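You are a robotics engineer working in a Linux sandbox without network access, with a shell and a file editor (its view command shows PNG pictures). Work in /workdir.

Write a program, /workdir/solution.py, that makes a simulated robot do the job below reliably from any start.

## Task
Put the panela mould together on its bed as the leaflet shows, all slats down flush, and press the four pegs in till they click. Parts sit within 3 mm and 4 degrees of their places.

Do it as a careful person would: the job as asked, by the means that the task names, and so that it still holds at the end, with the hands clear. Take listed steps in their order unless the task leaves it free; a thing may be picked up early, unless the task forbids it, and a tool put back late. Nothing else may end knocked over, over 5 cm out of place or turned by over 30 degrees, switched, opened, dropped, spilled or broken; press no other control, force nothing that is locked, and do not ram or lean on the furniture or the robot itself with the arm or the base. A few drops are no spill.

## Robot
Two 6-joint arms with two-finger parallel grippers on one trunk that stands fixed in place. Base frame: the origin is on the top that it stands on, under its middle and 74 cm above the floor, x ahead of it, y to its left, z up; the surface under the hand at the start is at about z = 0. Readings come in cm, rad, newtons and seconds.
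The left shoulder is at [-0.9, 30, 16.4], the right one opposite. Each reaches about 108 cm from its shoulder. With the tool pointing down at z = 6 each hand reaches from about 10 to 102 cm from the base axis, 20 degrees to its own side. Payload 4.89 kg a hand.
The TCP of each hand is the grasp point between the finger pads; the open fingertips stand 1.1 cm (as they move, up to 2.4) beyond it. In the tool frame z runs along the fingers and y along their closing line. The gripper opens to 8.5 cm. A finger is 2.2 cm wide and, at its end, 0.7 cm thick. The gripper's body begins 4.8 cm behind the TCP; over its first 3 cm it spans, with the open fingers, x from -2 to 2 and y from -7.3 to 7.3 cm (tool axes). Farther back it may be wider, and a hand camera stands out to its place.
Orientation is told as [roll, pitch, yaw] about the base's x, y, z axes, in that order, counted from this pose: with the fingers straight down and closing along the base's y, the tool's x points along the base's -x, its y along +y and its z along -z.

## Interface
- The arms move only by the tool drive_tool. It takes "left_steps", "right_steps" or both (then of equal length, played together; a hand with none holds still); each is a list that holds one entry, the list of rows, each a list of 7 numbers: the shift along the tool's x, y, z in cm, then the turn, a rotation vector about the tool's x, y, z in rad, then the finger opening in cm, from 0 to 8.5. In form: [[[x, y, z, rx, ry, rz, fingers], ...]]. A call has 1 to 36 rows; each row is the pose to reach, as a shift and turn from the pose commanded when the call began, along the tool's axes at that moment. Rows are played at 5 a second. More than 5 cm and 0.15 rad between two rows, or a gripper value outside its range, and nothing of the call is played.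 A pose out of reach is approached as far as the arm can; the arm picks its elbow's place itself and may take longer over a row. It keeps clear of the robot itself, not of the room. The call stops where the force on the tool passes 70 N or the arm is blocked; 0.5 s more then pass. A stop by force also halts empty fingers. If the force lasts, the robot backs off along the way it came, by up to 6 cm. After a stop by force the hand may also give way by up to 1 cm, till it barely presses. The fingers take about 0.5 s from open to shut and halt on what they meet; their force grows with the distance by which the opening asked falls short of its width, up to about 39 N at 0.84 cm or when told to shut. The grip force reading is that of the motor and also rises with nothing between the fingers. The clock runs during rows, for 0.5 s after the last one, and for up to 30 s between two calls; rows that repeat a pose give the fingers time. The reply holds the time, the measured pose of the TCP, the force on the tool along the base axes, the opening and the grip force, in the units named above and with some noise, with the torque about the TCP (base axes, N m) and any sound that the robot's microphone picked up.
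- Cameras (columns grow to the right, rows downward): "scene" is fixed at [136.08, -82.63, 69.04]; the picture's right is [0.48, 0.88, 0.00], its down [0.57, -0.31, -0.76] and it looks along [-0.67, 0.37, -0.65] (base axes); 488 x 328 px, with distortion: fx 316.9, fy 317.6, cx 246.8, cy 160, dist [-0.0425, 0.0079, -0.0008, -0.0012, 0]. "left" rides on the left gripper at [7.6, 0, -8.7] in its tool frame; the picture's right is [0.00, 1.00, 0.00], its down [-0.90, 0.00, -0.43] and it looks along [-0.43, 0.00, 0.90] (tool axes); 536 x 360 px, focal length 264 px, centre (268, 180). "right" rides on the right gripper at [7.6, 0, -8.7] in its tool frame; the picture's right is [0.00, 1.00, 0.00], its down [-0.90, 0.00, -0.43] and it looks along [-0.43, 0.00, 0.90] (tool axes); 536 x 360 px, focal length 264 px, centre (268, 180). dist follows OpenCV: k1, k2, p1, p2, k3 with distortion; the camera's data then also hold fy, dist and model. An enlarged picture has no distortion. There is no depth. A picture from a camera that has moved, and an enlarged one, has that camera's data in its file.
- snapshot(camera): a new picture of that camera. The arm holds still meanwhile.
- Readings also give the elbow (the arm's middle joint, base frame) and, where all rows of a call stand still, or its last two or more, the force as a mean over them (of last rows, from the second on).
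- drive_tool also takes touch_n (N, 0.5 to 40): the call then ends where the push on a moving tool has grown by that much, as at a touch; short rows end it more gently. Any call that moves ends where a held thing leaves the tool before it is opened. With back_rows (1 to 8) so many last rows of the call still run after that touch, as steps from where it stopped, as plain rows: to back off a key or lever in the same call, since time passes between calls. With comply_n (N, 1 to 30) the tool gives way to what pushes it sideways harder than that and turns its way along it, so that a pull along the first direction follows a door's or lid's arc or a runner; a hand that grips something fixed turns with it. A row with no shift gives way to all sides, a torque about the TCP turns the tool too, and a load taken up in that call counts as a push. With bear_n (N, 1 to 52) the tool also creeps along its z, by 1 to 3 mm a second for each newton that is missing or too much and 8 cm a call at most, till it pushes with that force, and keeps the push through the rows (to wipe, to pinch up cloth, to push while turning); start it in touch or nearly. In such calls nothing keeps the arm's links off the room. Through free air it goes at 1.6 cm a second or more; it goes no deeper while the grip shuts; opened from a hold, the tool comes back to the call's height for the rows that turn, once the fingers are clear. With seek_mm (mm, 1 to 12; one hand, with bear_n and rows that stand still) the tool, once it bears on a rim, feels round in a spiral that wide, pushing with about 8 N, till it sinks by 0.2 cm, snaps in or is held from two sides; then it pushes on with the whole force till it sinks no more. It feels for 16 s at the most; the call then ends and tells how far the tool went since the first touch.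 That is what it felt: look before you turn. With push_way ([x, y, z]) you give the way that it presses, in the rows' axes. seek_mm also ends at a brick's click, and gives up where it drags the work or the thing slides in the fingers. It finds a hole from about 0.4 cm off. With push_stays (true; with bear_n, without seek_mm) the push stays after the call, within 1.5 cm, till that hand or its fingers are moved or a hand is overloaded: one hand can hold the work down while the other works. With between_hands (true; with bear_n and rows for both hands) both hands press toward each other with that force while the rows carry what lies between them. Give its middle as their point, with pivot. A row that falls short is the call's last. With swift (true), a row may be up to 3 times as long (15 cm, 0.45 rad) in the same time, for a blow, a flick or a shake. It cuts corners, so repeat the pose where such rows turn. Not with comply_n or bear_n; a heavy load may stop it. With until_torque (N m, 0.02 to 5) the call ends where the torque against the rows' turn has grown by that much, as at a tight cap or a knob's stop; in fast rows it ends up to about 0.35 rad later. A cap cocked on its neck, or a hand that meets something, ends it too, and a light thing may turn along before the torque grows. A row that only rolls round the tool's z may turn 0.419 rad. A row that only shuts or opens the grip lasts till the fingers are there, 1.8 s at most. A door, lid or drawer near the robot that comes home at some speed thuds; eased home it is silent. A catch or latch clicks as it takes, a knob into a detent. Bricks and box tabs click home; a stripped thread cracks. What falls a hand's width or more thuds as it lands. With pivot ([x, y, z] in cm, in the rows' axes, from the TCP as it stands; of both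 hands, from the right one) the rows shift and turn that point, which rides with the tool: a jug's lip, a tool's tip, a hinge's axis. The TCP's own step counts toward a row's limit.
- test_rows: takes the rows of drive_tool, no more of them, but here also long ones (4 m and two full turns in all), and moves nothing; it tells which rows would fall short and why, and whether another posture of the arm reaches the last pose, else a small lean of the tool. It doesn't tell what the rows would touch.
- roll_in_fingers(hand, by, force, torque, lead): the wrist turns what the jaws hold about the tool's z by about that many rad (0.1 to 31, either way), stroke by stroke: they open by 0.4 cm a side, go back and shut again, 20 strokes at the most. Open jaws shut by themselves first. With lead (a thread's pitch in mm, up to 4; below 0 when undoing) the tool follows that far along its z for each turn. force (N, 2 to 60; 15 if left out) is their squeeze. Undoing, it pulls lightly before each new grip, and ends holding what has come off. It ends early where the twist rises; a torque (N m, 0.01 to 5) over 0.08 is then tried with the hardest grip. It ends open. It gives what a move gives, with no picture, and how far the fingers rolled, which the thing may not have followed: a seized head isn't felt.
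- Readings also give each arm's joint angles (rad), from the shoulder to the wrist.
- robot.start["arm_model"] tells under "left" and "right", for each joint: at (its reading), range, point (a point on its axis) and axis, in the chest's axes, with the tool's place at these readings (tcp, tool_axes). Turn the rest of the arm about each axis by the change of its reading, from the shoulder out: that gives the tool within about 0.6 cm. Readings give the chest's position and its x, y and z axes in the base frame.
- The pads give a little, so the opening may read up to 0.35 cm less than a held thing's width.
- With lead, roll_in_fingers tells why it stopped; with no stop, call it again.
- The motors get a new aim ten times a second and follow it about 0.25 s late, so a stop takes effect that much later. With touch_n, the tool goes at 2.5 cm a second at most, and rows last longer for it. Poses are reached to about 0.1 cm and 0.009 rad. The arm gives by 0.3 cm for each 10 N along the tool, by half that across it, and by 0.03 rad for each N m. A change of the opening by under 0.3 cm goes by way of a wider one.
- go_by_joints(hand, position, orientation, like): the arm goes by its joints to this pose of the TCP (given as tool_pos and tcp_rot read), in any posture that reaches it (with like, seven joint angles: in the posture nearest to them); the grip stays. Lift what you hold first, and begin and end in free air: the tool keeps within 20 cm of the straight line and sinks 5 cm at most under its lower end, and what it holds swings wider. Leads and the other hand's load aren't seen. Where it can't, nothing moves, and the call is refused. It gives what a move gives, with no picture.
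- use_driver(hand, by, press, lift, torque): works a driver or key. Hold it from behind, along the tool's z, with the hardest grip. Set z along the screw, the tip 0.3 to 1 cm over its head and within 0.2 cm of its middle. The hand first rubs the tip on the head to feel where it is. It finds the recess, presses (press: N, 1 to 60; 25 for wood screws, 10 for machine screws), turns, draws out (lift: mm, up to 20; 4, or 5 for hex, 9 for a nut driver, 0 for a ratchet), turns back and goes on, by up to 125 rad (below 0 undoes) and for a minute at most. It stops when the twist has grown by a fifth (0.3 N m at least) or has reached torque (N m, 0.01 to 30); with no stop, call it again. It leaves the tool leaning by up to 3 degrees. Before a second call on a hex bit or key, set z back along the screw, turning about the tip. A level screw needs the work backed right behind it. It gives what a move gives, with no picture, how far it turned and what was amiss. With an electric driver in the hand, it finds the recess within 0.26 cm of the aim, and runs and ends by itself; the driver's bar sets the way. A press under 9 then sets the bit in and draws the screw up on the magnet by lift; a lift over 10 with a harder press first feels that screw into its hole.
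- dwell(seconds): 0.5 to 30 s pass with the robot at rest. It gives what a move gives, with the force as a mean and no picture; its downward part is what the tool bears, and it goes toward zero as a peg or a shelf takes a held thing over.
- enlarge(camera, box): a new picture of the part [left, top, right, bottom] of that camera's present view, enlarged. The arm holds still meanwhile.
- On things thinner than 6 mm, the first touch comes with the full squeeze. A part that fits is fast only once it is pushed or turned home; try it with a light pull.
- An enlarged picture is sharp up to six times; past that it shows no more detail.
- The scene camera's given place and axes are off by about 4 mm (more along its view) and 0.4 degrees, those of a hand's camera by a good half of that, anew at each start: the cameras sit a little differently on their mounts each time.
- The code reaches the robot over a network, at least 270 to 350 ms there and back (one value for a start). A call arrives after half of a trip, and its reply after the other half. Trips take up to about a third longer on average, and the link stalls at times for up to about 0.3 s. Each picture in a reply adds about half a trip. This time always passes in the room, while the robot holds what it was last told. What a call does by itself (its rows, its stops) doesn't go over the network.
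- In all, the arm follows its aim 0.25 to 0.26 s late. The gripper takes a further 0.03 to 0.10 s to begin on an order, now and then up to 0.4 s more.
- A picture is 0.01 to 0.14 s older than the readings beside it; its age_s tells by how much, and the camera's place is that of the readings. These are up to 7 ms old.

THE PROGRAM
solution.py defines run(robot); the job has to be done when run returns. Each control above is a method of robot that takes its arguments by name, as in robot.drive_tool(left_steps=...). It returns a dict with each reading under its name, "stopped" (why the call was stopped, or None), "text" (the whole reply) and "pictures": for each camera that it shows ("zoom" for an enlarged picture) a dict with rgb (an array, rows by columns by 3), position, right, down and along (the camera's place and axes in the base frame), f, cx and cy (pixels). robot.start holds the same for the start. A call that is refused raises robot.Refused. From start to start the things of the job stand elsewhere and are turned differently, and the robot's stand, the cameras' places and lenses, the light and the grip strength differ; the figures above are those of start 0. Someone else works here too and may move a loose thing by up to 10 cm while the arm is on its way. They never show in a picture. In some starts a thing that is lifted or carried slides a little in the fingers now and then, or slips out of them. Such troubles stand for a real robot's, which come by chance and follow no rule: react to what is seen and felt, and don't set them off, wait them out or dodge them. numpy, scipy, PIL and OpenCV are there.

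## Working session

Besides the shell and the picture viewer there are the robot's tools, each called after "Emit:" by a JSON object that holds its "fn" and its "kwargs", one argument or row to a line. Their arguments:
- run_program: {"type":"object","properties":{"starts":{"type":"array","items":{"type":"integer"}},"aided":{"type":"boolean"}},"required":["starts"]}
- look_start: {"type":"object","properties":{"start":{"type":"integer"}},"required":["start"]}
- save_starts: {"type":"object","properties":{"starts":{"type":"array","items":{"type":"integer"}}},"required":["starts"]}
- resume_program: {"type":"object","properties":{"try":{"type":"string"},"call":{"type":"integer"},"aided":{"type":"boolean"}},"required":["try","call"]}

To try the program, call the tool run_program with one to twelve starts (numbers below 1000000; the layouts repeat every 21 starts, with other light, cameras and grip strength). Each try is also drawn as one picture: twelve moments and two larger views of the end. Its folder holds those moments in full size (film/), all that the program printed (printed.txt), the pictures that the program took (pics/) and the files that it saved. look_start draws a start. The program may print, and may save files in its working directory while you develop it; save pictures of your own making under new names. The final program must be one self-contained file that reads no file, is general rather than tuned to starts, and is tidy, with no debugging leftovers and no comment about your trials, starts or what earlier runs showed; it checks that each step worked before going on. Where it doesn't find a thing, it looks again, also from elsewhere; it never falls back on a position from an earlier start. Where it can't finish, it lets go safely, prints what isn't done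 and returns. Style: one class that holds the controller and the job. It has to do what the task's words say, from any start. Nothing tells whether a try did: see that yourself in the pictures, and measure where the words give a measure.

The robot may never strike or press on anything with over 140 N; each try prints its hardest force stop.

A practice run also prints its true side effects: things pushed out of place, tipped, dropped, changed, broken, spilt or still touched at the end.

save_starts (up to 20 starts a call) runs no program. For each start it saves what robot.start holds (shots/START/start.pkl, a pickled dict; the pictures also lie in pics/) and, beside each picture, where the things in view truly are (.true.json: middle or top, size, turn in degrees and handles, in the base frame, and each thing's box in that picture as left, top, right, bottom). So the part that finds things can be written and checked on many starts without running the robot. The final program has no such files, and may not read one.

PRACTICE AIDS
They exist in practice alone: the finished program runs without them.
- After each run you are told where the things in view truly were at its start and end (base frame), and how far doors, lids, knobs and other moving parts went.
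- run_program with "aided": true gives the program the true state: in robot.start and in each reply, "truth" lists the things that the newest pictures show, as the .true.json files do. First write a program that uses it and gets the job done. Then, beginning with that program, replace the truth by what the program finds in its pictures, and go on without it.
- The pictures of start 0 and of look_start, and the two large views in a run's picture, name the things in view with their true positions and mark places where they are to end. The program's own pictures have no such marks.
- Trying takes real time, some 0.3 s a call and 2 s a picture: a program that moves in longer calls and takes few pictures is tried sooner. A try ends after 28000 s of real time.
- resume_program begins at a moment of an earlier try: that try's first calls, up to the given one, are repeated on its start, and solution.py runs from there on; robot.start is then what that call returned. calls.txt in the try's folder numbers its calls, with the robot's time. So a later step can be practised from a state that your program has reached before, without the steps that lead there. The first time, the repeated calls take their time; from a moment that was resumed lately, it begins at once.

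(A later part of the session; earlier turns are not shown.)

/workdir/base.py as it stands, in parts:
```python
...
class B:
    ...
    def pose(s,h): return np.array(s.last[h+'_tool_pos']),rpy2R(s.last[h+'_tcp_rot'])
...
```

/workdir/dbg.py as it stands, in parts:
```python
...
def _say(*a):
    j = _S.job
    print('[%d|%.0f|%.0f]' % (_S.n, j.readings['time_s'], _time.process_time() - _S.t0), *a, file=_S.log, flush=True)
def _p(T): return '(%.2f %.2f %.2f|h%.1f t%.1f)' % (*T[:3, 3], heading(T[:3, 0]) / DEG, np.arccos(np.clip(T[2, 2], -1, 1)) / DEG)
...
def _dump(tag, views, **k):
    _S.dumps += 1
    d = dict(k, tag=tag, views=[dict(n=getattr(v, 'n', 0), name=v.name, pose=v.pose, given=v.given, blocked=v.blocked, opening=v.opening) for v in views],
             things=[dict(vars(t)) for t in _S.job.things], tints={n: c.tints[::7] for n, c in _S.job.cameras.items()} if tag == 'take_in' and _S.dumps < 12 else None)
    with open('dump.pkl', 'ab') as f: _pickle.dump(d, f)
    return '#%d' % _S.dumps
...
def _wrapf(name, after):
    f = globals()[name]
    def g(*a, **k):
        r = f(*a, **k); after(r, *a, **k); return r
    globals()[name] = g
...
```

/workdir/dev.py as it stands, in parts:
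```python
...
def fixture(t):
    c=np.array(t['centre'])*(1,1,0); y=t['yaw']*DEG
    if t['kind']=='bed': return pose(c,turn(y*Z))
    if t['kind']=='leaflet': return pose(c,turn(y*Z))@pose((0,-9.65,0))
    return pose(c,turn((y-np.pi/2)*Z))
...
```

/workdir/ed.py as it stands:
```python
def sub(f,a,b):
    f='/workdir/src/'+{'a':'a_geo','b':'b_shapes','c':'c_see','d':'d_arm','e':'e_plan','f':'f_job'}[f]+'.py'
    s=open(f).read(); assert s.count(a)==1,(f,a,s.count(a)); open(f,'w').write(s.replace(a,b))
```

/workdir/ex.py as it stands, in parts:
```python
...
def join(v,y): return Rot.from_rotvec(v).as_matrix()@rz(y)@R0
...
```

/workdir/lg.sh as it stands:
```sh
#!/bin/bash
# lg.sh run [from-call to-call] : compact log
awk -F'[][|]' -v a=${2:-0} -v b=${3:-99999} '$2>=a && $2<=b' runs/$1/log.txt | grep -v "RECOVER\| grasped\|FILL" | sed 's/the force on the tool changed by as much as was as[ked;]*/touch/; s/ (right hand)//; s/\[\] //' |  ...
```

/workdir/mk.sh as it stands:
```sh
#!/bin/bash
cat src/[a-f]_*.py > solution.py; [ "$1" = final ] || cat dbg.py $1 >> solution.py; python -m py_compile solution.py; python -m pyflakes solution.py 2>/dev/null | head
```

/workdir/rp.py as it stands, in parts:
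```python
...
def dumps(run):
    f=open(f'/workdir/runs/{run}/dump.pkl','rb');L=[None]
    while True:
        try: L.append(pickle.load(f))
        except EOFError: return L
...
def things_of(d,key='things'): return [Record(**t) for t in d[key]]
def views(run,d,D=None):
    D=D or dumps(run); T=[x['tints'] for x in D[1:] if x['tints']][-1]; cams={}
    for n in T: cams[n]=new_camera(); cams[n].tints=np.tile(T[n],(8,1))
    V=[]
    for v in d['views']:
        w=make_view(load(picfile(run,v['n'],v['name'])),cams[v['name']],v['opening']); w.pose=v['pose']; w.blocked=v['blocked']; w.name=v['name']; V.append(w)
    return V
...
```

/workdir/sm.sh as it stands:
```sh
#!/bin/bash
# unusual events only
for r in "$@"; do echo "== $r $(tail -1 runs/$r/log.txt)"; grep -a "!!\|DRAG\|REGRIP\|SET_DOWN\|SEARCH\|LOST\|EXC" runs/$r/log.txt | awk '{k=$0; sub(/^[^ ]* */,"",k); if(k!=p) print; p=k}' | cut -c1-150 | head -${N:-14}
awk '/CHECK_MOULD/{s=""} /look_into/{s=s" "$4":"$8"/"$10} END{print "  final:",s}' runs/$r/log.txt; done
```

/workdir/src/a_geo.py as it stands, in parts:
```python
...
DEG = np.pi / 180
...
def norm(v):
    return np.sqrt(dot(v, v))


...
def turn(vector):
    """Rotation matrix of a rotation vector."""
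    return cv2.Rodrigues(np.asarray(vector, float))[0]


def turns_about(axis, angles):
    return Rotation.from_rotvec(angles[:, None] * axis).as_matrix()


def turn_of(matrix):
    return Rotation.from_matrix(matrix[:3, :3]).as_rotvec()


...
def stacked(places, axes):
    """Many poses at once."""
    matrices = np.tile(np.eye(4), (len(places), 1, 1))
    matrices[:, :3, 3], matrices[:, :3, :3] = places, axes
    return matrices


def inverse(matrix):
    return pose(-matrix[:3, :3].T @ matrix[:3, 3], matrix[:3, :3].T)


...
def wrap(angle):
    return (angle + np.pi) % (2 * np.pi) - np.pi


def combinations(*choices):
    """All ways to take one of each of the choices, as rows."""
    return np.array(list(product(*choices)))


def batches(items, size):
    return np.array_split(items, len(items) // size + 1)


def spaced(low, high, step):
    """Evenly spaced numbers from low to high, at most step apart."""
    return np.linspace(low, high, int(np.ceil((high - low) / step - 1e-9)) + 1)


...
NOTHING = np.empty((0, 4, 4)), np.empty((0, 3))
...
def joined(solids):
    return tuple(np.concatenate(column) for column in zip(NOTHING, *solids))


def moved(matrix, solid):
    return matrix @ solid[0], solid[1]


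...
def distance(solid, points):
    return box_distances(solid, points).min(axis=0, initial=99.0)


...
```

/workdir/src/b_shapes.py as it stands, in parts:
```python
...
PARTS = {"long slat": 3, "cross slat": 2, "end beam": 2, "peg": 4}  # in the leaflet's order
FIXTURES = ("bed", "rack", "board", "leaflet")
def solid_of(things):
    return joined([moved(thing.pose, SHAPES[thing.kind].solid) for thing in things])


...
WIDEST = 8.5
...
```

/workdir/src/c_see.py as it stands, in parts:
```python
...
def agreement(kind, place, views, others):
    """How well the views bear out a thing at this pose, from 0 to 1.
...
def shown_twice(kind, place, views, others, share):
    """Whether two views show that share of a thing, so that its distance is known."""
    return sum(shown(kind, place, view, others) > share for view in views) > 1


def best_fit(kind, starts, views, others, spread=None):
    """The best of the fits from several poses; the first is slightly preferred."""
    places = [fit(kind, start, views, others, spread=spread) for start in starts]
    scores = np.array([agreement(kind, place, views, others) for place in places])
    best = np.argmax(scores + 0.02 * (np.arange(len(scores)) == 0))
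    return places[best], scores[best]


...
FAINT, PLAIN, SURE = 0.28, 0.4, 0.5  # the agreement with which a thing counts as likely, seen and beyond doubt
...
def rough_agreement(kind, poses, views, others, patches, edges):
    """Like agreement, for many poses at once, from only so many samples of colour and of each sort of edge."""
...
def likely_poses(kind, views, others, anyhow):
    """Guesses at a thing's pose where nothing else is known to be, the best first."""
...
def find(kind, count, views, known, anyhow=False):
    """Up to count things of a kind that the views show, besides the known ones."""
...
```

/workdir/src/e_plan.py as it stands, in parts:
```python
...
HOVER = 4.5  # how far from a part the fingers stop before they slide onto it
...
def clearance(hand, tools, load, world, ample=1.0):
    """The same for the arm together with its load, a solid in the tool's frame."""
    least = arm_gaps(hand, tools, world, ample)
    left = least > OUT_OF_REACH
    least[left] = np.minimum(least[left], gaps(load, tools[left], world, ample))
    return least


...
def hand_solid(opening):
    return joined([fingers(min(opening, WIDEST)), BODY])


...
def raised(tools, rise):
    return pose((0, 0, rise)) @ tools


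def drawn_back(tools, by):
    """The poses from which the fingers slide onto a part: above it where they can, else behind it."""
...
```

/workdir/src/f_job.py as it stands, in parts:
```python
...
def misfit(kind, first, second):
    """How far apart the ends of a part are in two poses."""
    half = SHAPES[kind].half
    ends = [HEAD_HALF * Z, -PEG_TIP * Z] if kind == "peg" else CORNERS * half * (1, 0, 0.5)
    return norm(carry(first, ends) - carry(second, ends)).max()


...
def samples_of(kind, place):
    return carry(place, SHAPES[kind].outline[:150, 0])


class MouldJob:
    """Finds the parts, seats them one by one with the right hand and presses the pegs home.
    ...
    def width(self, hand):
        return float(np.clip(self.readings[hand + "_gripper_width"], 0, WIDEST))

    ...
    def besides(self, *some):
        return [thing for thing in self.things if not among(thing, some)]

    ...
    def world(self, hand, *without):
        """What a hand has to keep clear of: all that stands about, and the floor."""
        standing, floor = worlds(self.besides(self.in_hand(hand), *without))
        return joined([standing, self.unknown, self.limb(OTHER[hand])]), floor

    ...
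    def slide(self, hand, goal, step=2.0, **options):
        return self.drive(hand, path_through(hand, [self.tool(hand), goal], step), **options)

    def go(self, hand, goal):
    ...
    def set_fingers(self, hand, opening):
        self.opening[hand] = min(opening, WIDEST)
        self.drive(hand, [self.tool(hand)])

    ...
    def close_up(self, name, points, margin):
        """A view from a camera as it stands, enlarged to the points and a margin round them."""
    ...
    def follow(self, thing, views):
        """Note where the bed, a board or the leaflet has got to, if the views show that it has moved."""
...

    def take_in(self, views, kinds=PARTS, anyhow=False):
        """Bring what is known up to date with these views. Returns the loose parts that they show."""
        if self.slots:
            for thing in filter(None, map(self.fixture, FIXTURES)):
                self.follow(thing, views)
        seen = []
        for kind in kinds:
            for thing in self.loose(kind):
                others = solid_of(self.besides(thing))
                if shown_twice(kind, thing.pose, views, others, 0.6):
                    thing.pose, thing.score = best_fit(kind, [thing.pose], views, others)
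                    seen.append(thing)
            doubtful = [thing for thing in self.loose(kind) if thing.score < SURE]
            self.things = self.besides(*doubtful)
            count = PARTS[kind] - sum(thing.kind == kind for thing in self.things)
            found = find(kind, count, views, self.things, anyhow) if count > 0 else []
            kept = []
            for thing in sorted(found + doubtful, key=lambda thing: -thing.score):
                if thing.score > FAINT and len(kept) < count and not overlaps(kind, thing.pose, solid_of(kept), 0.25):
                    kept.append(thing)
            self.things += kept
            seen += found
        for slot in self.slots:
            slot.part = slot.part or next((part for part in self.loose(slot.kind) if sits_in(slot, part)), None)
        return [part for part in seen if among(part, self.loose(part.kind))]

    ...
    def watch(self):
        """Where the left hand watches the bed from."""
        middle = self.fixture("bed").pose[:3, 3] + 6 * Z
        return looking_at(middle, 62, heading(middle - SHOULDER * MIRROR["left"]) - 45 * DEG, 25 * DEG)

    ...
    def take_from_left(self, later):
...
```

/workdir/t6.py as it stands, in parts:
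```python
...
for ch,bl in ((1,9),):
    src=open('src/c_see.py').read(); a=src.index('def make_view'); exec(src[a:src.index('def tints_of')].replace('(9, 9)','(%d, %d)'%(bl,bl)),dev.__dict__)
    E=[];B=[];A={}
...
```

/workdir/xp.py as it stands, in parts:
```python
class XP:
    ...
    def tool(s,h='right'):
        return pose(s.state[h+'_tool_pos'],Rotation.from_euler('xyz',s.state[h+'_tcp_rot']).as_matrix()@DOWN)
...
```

```bash
cd /workdir && python - <<'E'
from ed import sub
sub('c','''def fit_in_fingers(kind, tool, grip, views, others):''','''def peaks(scores, places, count):
    """Which of the places, no two of them less than 1 apart, have the highest scores."""
    best = []
    for _ in range(count):
        best.append(scores.argmax())
        scores = scores * (norm(places - places[best[-1]]) >= 1)
    return best


def fit_nearby(kind, place, views, others):
    """The pose of a thing that may have been pushed a little over the bench, and its agreement."""
    shifts = combinations(spaced(-3, 3, 0.3), spaced(-3, 3, 0.3), spaced(-8, 8, 1) * DEG)
    poses = place @ stacked(shifts * (1, 1, 0), turns_about(Z, shifts[:, 2]))
    scores = np.concatenate([rough_agreement(kind, some, views, NOTHING, 10, 100) for some in batches(poses, 1000)])
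    return best_fit(kind, [place, *poses[peaks(scores, shifts / (0.8, 0.8, 3 * DEG), 6)]], views, others)


def fit_in_fingers(kind, tool, grip, views, others):''')
sub('c','''    starts = [expected]
    for _ in range(4):
        starts.append(poses[scores.argmax()])
        scores[norm((slides - slides[scores.argmax()]) / (0.7, 0.7, 0.08)) < 1] = 0
''','''    starts = [expected, *poses[peaks(scores, slides / (0.7, 0.7, 0.08), 4)]]
''')
sub('f','''        if score < FAINT:
            for found in find(kind, 1,''','''        if score < SURE:
            place, score = fit_nearby(kind, thing.pose, views, others)
        if score < FAINT:
            for found in find(kind, 1,''')
E
cat > tmpdbg.py <<'E'
_sf = MouldJob.set_fingers
def _sf2(self, hand, opening):
    low = opening >= WIDEST and self.tool(hand)[2, 3] < 7 and self.slots
    def look(tag):
        bed = self.fixture('bed'); v = [self.close_up(n, samples_of('bed', bed.pose), 6) for n in ('left', 'scene')]
        p, s = fit_nearby('bed', bed.pose, v, solid_of(self.besides(bed)))
        _say('  !! OPEN', tag, _dump('open', v), _p(self.tool(hand)), self.width(hand), self.readings[hand + '_ft_force'], _p(p), s)
    if low: look('before')
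    _sf(self, hand, opening)
    if low: look('after')
MouldJob.set_fingers = _sf2
E
cat >> dbg.py <<'E'
_wrapf('fit_nearby', lambda r, kind, place, views, others: _say('   nearby', kind, _p(place), '%.2f' % agreement(kind, place, views, others), '->', _p(r[0]), '%.2f' % r[1]))
E
./mk.sh tmpdbg.py
```

```text
(no output)
```

Emit:
{"fn": "run_program", "kwargs": {
  "starts": [1041]
}}

```text
start 1041: the program ran to its end; ended at 923 s after 475 calls; force stops 0; side effects: none; picture: runs/025_start1041/film.png
truly, at the start (base frame, cm): panela mould bed middle [62.9, -38.9, 2.2], turned 135.0 degrees; long slat middle [95.7, -66.7, 2.8], turned -136.0 degrees; long slat middle [92.6, -65.0, 2.8], turned 41.0 degrees; long slat middle [88.1, -58.8, 2.8], turned -136.0 degrees; cross slat middle [34.4, -0.4, 1.8], turned -132.0 degrees; end beam middle [38.5, -24.0, 2.8], turned 63.0 degrees; cross slat middle [40.3, -13.4, 2.8], turned -135.0 degrees; end beam middle [36.1, -9.2, 2.8], turned -135.0 degrees; locking peg middle [75.6, -66.4, 1.6], turned -48.0 degrees; locking peg middle [75.7, -31.4, 3.5], turned 72.0 degrees; locking peg middle [99.3, -52.1, 1.8], turned -40.0 degrees; locking peg middle [81.3, -46.4, 0.8], turned 111.0 degrees; mould leaflet middle [50.9, -68.3, 13.3], turned 139.0 degrees; cross slat board middle [42.1, -15.2, 0.5], turned 135.0 degrees
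truly, at the end (base frame, cm): panela mould bed middle [62.9, -38.9, 2.2], turned 135.0 degrees; long slat middle [67.3, -34.5, 4.9], turned 135.0 degrees; long slat middle [62.9, -38.9, 4.9], turned 135.0 degrees; long slat middle [58.5, -43.3, 4.9], turned 135.0 degrees; cross slat middle [65.5, -41.4, 4.9], turned -135.0 degrees; end beam middle [70.7, -46.7, 4.9], turned 45.0 degrees; cross slat middle [60.5, -36.4, 4.9], turned -135.0 degrees; end beam middle [55.1, -31.1, 4.9], turned -135.0 degrees; locking peg middle [77.2, -40.2, 5.2], turned -135.0 degrees; locking peg middle [64.3, -53.1, 5.2], turned -40.0 degrees; locking peg middle [48.7, -37.5, 5.2], turned 28.0 degrees; locking peg middle [61.6, -24.7, 5.2], turned -43.0 degrees; cross slat board middle [42.1, -15.2, 0.5], turned 135.0 degrees
truly, parts that move: snack box front wall turns from 90 (shut) to 0 (open) degrees: -0 at the start, -0 to -0 on the way, -0 at the end
All slats are flush and all pegs are home.
```

```bash
cd /workdir; ./sm.sh 025_start1041; grep -a "nearby" runs/025_start1041/log.txt | cut -c1-170; ./lg.sh 025_start1041 400 470 170 | head -14; ls runs/025_start1041 runs/025_start1041/pics | head -12; cat dev.py
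```

```text
== 025_start1041 [475|923|119] END maxrss 274
[360|679|90] SET_DOWN
  final:  long:0.69/0.08 long:0.67/0.07 long:0.66/0.07 cros:0.80/0.06 cros:0.76/0.05 end:0.74/0.06 end:0.73/0.10 peg:0.71/0.05 peg:0.63/0.07 peg:0.69/0.20 peg:0.72/0.09
[402|764|96]    stop stopped in row 5: the force on the tool changed by as muc (77.17 -40.30 13.49|h180.0 t179.7) [0.3, 1.3, -0.6] 0.0
[403|767|96]      ['heard: snap'] (77.27 -40.35 11.11|h180.0 t179.6) [-3.8, 0.5, 22.4] 0.0
[413|790|99]  take_in #34 4  peg(79.07 -47.33 1.11|h-167.8 t83.1)0.75 [0, 0, 0, 1]
[416|798|100]  grasp right (81.63 -46.34 2.99|h-158.8 t173.1) w1.0 o1.7 cost9.8 grip (2.20 0.00 -2.50|h180.0 t90.0)
[420|806|100] SET_DOWN
[423|817|101]  let_go right (42.12 -15.27 2.23|h91.8 t83.0)
[433|836|105]  take_in #35 4  peg(41.28 -15.30 2.07|h-137.5 t83.3)0.75 [0, 0, 0, 1]
[436|843|105]  grasp right (41.25 -15.68 3.90|h85.2 t156.7) w2.0 o3.2 cost2.7 grip (-1.77 0.00 0.59|h180.0 t120.0)
[448|858|107]   in hand #36 ['l', 'r', 's'] score 0.64 slid [0.06 0.02 0.01] [-0.29  0.02  0.24]
[451|868|107]  let_go right (61.60 -24.75 10.15|h0.0 t0.3)
[456|872|107]  look_into #37 peg False lrs score 0.66 misfit 2.44 [0.01 0.   2.44] [ 0.12 -0.25  1.37]
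[456|872|107]  PRESS (61.66 -24.75 10.14|h135.0 t0.0)
[461|883|107]    stop stopped in row 5: the force on the tool changed by as muc (61.69 -24.76 13.49|h179.9 t179.7) [0.4, 0.7, -0.2] 0.0
[462|885|107]      ['heard: snap'] (61.76 -24.76 11.09|h179.9 t179.9) [-2.7, -0.5, 20.3] 0.0
runs/025_start1041:
calls.txt
dump.pkl
film
film.png
log.txt
pics
printed.txt
solution.py

runs/025_start1041/pics:
000_left.json
import json,glob,os,time,sys
for _f in sorted(glob.glob('/workdir/src/[a-e]_*.py')): exec(compile(open(_f).read(),_f,'exec'))
np.set_printoptions(precision=3,suppress=True,linewidth=160)
from pv import load,save,ortho
def pic(v): return dict(position=v.pose[:3,3],right=v.pose[:3,0],down=v.pose[:3,1],along=v.pose[:3,2],f=v.f,cx=v.centre[0]+.5,cy=v.centre[1]+.5,rgb=v.rgb)
def views_of(d,pat='*[te].png',opening=8.5,cam=None):
    cam=cam or new_camera()
    return [make_view(load(f),cam,opening=opening) for f in sorted(glob.glob(f'{d}/pics/{pat}')) if not os.path.basename(f).startswith('000')]
NAMES={'panela mould bed':'bed','long slat board':'rack','cross slat board':'board','mould leaflet':'leaflet','locking peg':'peg'}
def truth(s): 
    T=json.load(open(f'/workdir/data/{s}/truth.json'))
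    for t in T: t['kind']=NAMES.get(t['name'],t['name'])
    return [t for t in T if 'yaw' in t]
def fixture(t):
    c=np.array(t['centre'])*(1,1,0); y=t['yaw']*DEG
    if t['kind']=='bed': return pose(c,turn(y*Z))
    if t['kind']=='leaflet': return pose(c,turn(y*Z))@pose((0,-9.65,0))
    return pose(c,turn((y-np.pi/2)*Z))
def draw(v,things,k=2,col=(0,255,0)):
    I=cv2.resize(v.rgb,None,fx=k,fy=k,interpolation=cv2.INTER_CUBIC)
    c,_=cv2.findContours(cv2.resize(v.clear,None,fx=k,fy=k),0,1); cv2.drawContours(I,c,-1,(0,0,255))
    for t in things:
        s=seen_edges(v,t.kind,t.pose,solid_of(o for o in things if o is not t))
        for p in project(v,carry(t.pose,s[:,0])):
            cv2.circle(I,tuple(np.rint(((p+.5)*k-.5)*16).astype(int)),12,getattr(t,'col',col),-1,cv2.LINE_AA,4)
    return I
def grid(L,nc):
    h=max(i.shape[0] for i in L);w=max(i.shape[1] for i in L);W=np.zeros((h*((len(L)+nc-1)//nc),w*nc,3),np.uint8)
    for k,i in enumerate(L): W[(k//nc)*h:(k//nc)*h+i.shape[0],(k%nc)*w:(k%nc)*w+i.shape[1]]=i
    return W
def reachable(hand,tools): return within_range(arm_at(hand,tools)[0])
```

```bash
cd /workdir && cat > solution.py <<'E'
def run(robot):
    def tell(tag):
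        r = robot.snapshot(camera="scene")
        print(tag, [(t["name"], [round(c, 1) for c in t["centre"]], t.get("yaw")) for t in r["truth"] if "bed" in t["name"] or "board" in t["name"]])
    tell("after the slip")
    r = robot.drive_tool(right_steps=[[[0, 0, 0, 0, 0, 0, 8.5]] * 2])
    print(r["right_tool_pos"], r["right_ft_force"], r["right_gripper_width"], r["stopped"])
    tell("after opening")
E
```

```text
(no output)
```

Emit:
{"fn": "resume_program", "kwargs": {
  "try": "024_start1041",
  "call": 418,
  "aided": true
}}

```text
start 1041: the program ran to its end; ended at 864 s after 3 calls; force stops 0; side effects: gv base is still touched; picture: runs/026_start1041/film.png
truly, at the start (base frame, cm): panela mould bed middle [62.9, -38.9, 2.2], turned 135.0 degrees; long slat middle [95.7, -66.7, 2.8], turned -136.0 degrees; long slat middle [92.6, -65.0, 2.8], turned 41.0 degrees; long slat middle [88.1, -58.8, 2.8], turned -136.0 degrees; cross slat middle [34.4, -0.4, 1.8], turned -132.0 degrees; end beam middle [38.5, -24.0, 2.8], turned 63.0 degrees; cross slat middle [40.3, -13.4, 2.8], turned -135.0 degrees; end beam middle [36.1, -9.2, 2.8], turned -135.0 degrees; locking peg middle [75.6, -66.4, 1.6], turned -48.0 degrees; locking peg middle [75.7, -31.4, 3.5], turned 72.0 degrees; locking peg middle [99.3, -52.1, 1.8], turned -40.0 degrees; locking peg middle [81.3, -46.4, 0.8], turned 111.0 degrees; mould leaflet middle [50.9, -68.3, 13.3], turned 139.0 degrees; cross slat board middle [42.1, -15.2, 0.5], turned 135.0 degrees
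truly, at the end (base frame, cm): panela mould bed middle [62.4, -38.0, 2.2], turned 138.0 degrees; long slat middle [66.6, -33.4, 4.9], turned -42.0 degrees; long slat middle [62.4, -38.0, 4.9], turned 138.0 degrees; long slat middle [58.3, -42.6, 4.9], turned -42.0 degrees; cross slat middle [65.0, -40.4, 4.9], turned -132.0 degrees; end beam middle [54.2, -30.6, 4.9], turned 47.0 degrees; cross slat middle [59.9, -35.7, 4.9], turned -132.0 degrees; end beam middle [70.5, -45.4, 4.9], turned -132.0 degrees; locking peg middle [76.7, -38.6, 5.2], turned 32.0 degrees; locking peg middle [64.5, -52.1, 5.2], turned 48.0 degrees; locking peg middle [48.2, -37.3, 5.2], turned -62.0 degrees; locking peg middle [81.4, -46.7, 0.8], turned 108.0 degrees; long slat board middle [89.6, -60.6, 2.3], turned 134.0 degrees; mould leaflet middle [50.9, -68.3, 13.3], turned 139.0 degrees
after the slip [('panela mould bed', [62.9, -38.9, 2.2], 135.0), ('long slat board', [89.1, -59.9, 2.3], 134.0)]
[81.5, -46.64, 4.65] [2.8, -1.3, 0.5] 8.58 None
after opening [('panela mould bed', [62.4, -38.0, 2.2], 138.0), ('long slat board', [89.6, -60.6, 2.3], 134.0)]
```

```bash
cd /workdir && python - <<'E'
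from ed import sub
sub('f','''    def let_go(self, hand, by=HOVER):''','''    def open_wide(self, hand):
        """Open an empty hand fully, drawing it back first to where there is room for that."""
        tools = np.array([drawn_back(self.tool(hand), by) for by in range(0, 13, 2)])
        if first := clearance(hand, tools, hand_solid(WIDEST), joined(self.world(hand))).argmax():
            self.slide(hand, tools[first])
        self.set_fingers(hand, WIDEST)

    def let_go(self, hand, by=HOVER):''')
sub('f','''        """Take the right hand's camera to several sides of the points."""
        self.set_fingers("right", WIDEST)''','''        """Take the right hand's camera to several sides of the points."""
        self.open_wide("right")''')
sub('f','''and then from the other."""
        self.set_fingers("right", WIDEST)''','''and then from the other."""
        self.open_wide("right")''')
sub('f','''        self.take_from_left(later)
        self.opening["left"] = WIDEST''','''        self.take_from_left(later)
        self.open_wide("left")''')
sub('f','''            self.opening["left"] = WIDEST
            self.go("left", self.watch())''','''            self.open_wide("left")
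            self.go("left", self.watch())''')
E
grep -n "WIDEST\|self.opening\[" src/f_job.py
cat > q29.py <<'E'
from rp import *
run=sys.argv[1]; D=dumps(run); rng=np.random.default_rng(1)
for k in map(int,sys.argv[2:]):
    d=D[k]; V=views(run,d,D); print('dump',k,d['tag'],''.join(v.name[0] for v in V))
    for mag,ang in [(0,0),(.5,1),(.9,3),(.9,2),(1,0),(1.3,2),(1.5,3),(2,4),(2.5,6),(4,8),(6,10),(9,15)]:
        J=MouldJob.__new__(MouldJob); J.things=things_of(d); bed=J.fixture('bed'); true=bed.pose
        J.slots=[Record(pose=t.pose,part=t) for t in J.things if t.kind in PARTS and distance(solid_of([bed]),raised(t.pose,-3.5)[None,:3,3])[0]<1.5]
        a=rng.uniform(0,7); off=true@pose((mag*np.cos(a),mag*np.sin(a),0),turn(ang*DEG*rng.choice([-1,1])*Z))
        for r in J.slots+[s.part for s in J.slots]: r.pose=off@inverse(true)@r.pose
        bed.pose=off; t=time.process_time(); J.follow(bed,V); e=inverse(true)@bed.pose
        print('  ',mag,ang,len(J.slots),'err %.2f %.2f %.1f'%(*e[:2,3],turn_of(e)[2]/DEG),'score %.2f'%agreement('bed',bed.pose,V,solid_of(J.besides(bed))),'t %.1f'%(time.process_time()-t))
E
grep -a "#" runs/025_start1041/log.txt | cut -c1-70 | tail -16; python q29.py 025_start1041 48 37 20
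```

```text
59:        self.opening = dict.fromkeys(HANDS, WIDEST)
83:        return float(np.clip(self.readings[hand + "_gripper_width"], 0, WIDEST))
111:        return hand_solid(self.opening[hand])
119:            rows = [[*map(float, (*step[:3, 3], *turn_of(step), self.opening[hand]))] for step in steps]
145:        self.opening[hand] = min(opening, WIDEST)
151:        if first := clearance(hand, tools, hand_solid(WIDEST), joined(self.world(hand))).argmax():
153:        self.set_fingers(hand, WIDEST)
398:        self.opening["right"] = way.opening
457:        way.opening = self.opening["left"] = way.width + 3
475:            self.opening["right"] = way.opening = way.width + 2.5
[397|751|96]  look_into #33 peg False lrs score 0.69 misfit 2.51 [-0.0
[413|790|99]  take_in #34 4  peg(79.07 -47.33 1.11|h-167.8 t83.1)0.75 
[433|836|105]  take_in #35 4  peg(41.28 -15.30 2.07|h-137.5 t83.3)0.75
[448|858|107]   in hand #36 ['l', 'r', 's'] score 0.64 slid [0.06 0.02
[456|872|107]  look_into #37 peg False lrs score 0.66 misfit 2.44 [0.0
[473|906|110]  look_into #38 long True rrrls score 0.69 misfit 0.08 [ 
[473|906|112]  look_into #39 long True rrrls score 0.67 misfit 0.07 [ 
[473|906|113]  look_into #40 long True rrrls score 0.66 misfit 0.07 [-
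[473|906|114]  look_into #41 cros True rrrls score 0.80 misfit 0.06 [ 
[473|906|115]  look_into #42 cros True rrrls score 0.76 misfit 0.05 [ 
[473|906|117]  look_into #43 end  True rrrls score 0.74 misfit 0.06 [0
[473|906|118]  look_into #44 end  True rrrls score 0.73 misfit 0.10 [ 
[473|906|119]  look_into #45 peg True rrrls score 0.71 misfit 0.05 [-0
[473|906|119]  look_into #46 peg True rrrls score 0.63 misfit 0.07 [ 0
[473|906|119]  look_into #47 peg True rrrls score 0.69 misfit 0.20 [-0
[473|906|119]  look_into #48 peg True rrrls score 0.72 misfit 0.09 [ 0
dump 48 into rrrls
   0 0 11 err 0.00 0.00 0.0 score 0.69 t 1.0
   0.5 1 11 err 0.04 0.01 0.1 score 0.69 t 0.6
   0.9 3 11 err 0.03 0.01 0.1 score 0.70 t 5.2
   0.9 2 11 err 0.03 0.01 0.1 score 0.70 t 4.9
   1 0 11 err 0.03 0.01 0.1 score 0.70 t 6.5
   1.3 2 11 err 0.03 0.01 0.1 score 0.70 t 5.7
   1.5 3 11 err 0.04 0.01 0.1 score 0.70 t 6.1
   2 4 11 err 0.03 0.01 0.1 score 0.69 t 5.2
   2.5 6 11 err 0.02 0.01 0.0 score 0.70 t 5.6
   4 8 11 err -2.10 3.41 8.0 score 0.09 t 8.4
   6 10 11 err -6.05 -0.02 0.4 score 0.32 t 4.3
   9 15 11 err -8.54 2.83 -15.0 score 0.12 t 8.8
dump 37 into lrs
   0 0 10 err 0.00 0.00 0.0 score 0.75 t 0.1
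   0.5 1 10 err 0.26 -0.43 -1.0 score 0.25 t 0.0
   0.9 3 10 err -0.34 0.83 -3.0 score 0.35 t 0.0
   0.9 2 10 err 0.75 0.49 -2.0 score 0.33 t 0.0
   1 0 10 err 0.90 0.43 0.0 score 0.25 t 0.0
   1.3 2 10 err -1.04 -0.78 2.0 score 0.23 t 0.0
   1.5 3 10 err -0.54 1.40 3.0 score 0.17 t 0.0
   2 4 10 err 1.75 0.97 -4.0 score 0.24 t 0.0
   2.5 6 10 err -2.23 -1.13 -6.0 score 0.15 t 0.0
   4 8 10 err -1.36 -3.76 -8.0 score 0.11 t 0.0
   6 10 10 err 3.98 -4.49 -10.0 score 0.08 t 0.0
   9 15 10 err 8.91 1.24 15.0 score 0.14 t 0.0
dump 20 into lrs
   0 0 6 err 0.00 0.00 0.0 score 0.68 t 0.1
   0.5 1 6 err -0.50 -0.04 1.0 score 0.28 t 0.0
   0.9 3 6 err 0.09 0.01 0.0 score 0.75 t 2.3
   0.9 2 6 err 0.10 0.00 0.0 score 0.75 t 2.2
   1 0 6 err -0.53 -0.85 0.0 score 0.18 t 0.0
   1.3 2 6 err 0.10 0.01 0.0 score 0.75 t 2.3
   1.5 3 6 err -1.37 -0.62 3.0 score 0.20 t 0.0
   2 4 6 err 0.10 0.02 0.1 score 0.75 t 2.5
   2.5 6 6 err 0.10 0.01 0.0 score 0.75 t 1.8
   4 8 6 err 0.11 -0.97 0.2 score 0.36 t 1.9
   6 10 6 err 4.29 -4.19 10.0 score 0.10 t 3.7
   9 15 6 err 7.07 -5.57 -15.0 score 0.09 t 3.2
```

```bash
cd /workdir && python - <<'E'
from ed import sub
import re
s=open('src/c_see.py').read()
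a=s.index('def fit_nearby'); b=s.index('def fit_in_fingers')
s=s[:a]+'''def fit_pushed(kind, place, views, others, load):
    """The pose of a thing that may have been pushed over the bench with a load on it, and its agreement."""
    shifts = combinations(spaced(-2, 2, 0.4), spaced(-2, 2, 0.4), spaced(-6, 6, 1.5) * DEG)
    guesses = inverse(place) @ likely_poses(kind, views, NOTHING, False)
    yaws = np.arctan2(guesses[:, 1, 0], guesses[:, 0, 0])
    shifts = np.vstack([shifts, np.column_stack([guesses[:, :2, 3], wrap(2 * yaws) / 2])])
    shifts = shifts[norm(shifts[:, :2]) < 15]
    poses = place @ stacked(shifts * (1, 1, 0), turns_about(Z, shifts[:, 2]))
    scores = rough_agreement(kind, poses, views, NOTHING, 10, 100)
    fits = [best_fit(kind, [start], views, joined([others, moved(start @ inverse(place), load)]))
            for start in [place, *poses[peaks(scores, shifts / (0.8, 0.8, 3 * DEG), 8)]]]
    return max(fits, key=lambda one: one[1])


'''+s[b:]
open('src/c_see.py','w').write(s)
s=open('src/f_job.py').read()
a=s.index('        if score < SURE:\n            place, score = fit_nearby'); b=s.index('    def take_in')
s=s[:a]+'''        slots = self.slots if kind == "bed" else []
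        parts = [slot.part for slot in slots if slot.part]
        if score < SURE:
            place, score = fit_pushed(kind, thing.pose, views, solid_of(self.besides(thing, *parts)), solid_of(parts))
        needed = FAINT if misfit(kind, thing.pose, place) < 1 else PLAIN
        if score > max(agreement(kind, thing.pose, views, others) + 0.1, needed):
            change = place @ inverse(thing.pose)
            for one in [thing, *slots, *parts]:
                one.pose = change @ one.pose

'''+s[b:]
open('src/f_job.py','w').write(s)
s=open('dbg.py').read().replace("_wrapf('fit_nearby', lambda r, kind, place, views, others:","_wrapf('fit_pushed', lambda r, kind, place, views, others, load:")
open('dbg.py','w').write(s)
E
python q29.py 025_start1041 48 20
```

```text
dump 48 into rrrls
   0 0 11 err 0.00 0.00 0.0 score 0.69 t 1.0
   0.5 1 11 err 0.04 0.01 0.1 score 0.69 t 0.6
   0.9 3 11 err 0.03 0.01 0.1 score 0.70 t 4.7
   0.9 2 11 err 0.03 0.01 0.1 score 0.70 t 5.0
   1 0 11 err 0.03 0.01 0.1 score 0.70 t 5.0
   1.3 2 11 err 0.03 0.01 0.1 score 0.70 t 4.4
   1.5 3 11 err 0.03 0.01 0.1 score 0.70 t 4.3
   2 4 11 err 0.03 0.01 0.1 score 0.70 t 4.6
   2.5 6 11 err 0.03 0.01 0.1 score 0.70 t 4.7
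   4 8 11 err 0.03 0.01 0.1 score 0.70 t 4.1
   6 10 11 err 0.03 0.01 0.1 score 0.70 t 4.0
   9 15 11 err 0.03 0.01 0.1 score 0.70 t 3.4
dump 20 into lrs
   0 0 6 err 0.00 0.00 0.0 score 0.68 t 0.1
   0.5 1 6 err 0.26 -0.43 -1.0 score 0.43 t 0.0
   0.9 3 6 err 0.10 0.00 0.0 score 0.75 t 1.3
   0.9 2 6 err 0.10 0.00 0.0 score 0.75 t 1.2
   1 0 6 err 0.10 0.00 0.0 score 0.75 t 1.3
   1.3 2 6 err -1.04 -0.78 2.0 score 0.21 t 0.0
   1.5 3 6 err -0.54 1.40 3.0 score 0.22 t 0.0
   2 4 6 err 0.10 0.00 0.0 score 0.75 t 1.4
   2.5 6 6 err -2.23 -1.13 -6.0 score 0.17 t 0.0
   4 8 6 err 0.10 0.00 0.0 score 0.75 t 1.5
   6 10 6 err 0.10 0.00 0.0 score 0.75 t 1.3
   9 15 6 err 0.10 0.00 0.0 score 0.75 t 1.2
```

```bash
cd /workdir && python - <<'E'
from ed import sub
sub('f','''        if score < SURE:
            place, score = fit_pushed''','''        if score < max(0.75 * thing.score, FAINT):
            place, score = fit_pushed''')
sub('c','''    return max(fits, key=lambda one: one[1])
''','''    return max(fits, key=lambda one: one[1] * shown_twice(kind, one[0], views, others, 0.2))
''')
E
sed -n '/def follow/,/def take_in/p' src/f_job.py
cat > q30.py <<'E'
# forced fit_pushed on unmoved and on shifted fixtures, in all take_in dumps
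from rp import *
rng=np.random.default_rng(0)
for run in sys.argv[1:]:
  D=dumps(run)
  for k,d in enumerate(D):
    if k<3 or d['tag']!='take_in': continue
    V=views(run,d,D)
    for kind in FIXTURES:
        out=[]
        for mag in (0,1.2,5):
            J=MouldJob.__new__(MouldJob); J.things=things_of(d); J.slots=[]; t=J.fixture(kind)
            if not t or not shown_twice(kind,t.pose,V,solid_of(J.besides(t)),.25): break
            true=t.pose; s0=agreement(kind,true,V,solid_of(J.besides(t))); a=rng.uniform(0,7); known=t.score
            t.pose=true@pose((mag*np.cos(a),mag*np.sin(a),0),turn(mag*DEG*Z))
            if not mag: t.score=9
            J.follow(t,V); out.append('%.2f'%misfit(kind,true,t.pose))
        if out: print(run,k,kind,'known %.2f now %.2f'%(known,s0),out)
E
python q30.py 025_start1041
```

```text
    def follow(self, thing, views):
        """Note where the bed, a board or the leaflet has got to, if the views show that it has moved."""
        kind, others = thing.kind, solid_of(self.besides(thing))
        if not shown_twice(kind, thing.pose, views, others, 0.25):
            return
        place, score = best_fit(kind, [thing.pose], views, others)
        slots = self.slots if kind == "bed" else []
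        parts = [slot.part for slot in slots if slot.part]
        if score < max(0.75 * thing.score, FAINT):
            place, score = fit_pushed(kind, thing.pose, views, solid_of(self.besides(thing, *parts)), solid_of(parts))
        needed = FAINT if misfit(kind, thing.pose, place) < 1 else PLAIN
        if score > max(agreement(kind, thing.pose, views, others) + 0.1, needed):
            change = place @ inverse(thing.pose)
            for one in [thing, *slots, *parts]:
                one.pose = change @ one.pose

    def take_in(self, views, kinds=PARTS, anyhow=False):
025_start1041 3 bed known 0.69 now 0.65 ['0.00', '0.16', '5.48']
025_start1041 3 rack known 0.69 now 0.83 ['0.00', '0.04', '0.04']
025_start1041 6 rack known 0.69 now 0.79 ['0.00', '0.06', '0.06']
025_start1041 9 rack known 0.69 now 0.77 ['0.00', '0.08', '0.08']
025_start1041 15 board known 0.62 now 0.64 ['0.00', '0.12', '6.24']
025_start1041 18 board known 0.62 now 0.60 ['0.00', '0.10', '0.10']
025_start1041 21 board known 0.62 now 0.69 ['0.00', '0.05', '0.05']
025_start1041 27 rack known 0.69 now 0.77 ['0.00', '0.06', '0.06']
025_start1041 30 rack known 0.69 now 0.85 ['0.00', '0.13', '0.13']
025_start1041 31 board known 0.62 now 0.59 ['0.00', '0.08', '0.13']
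025_start1041 34 rack known 0.69 now 0.87 ['0.00', '0.05', '0.03']
025_start1041 35 board known 0.62 now 0.61 ['0.00', '0.12', '0.11']
```

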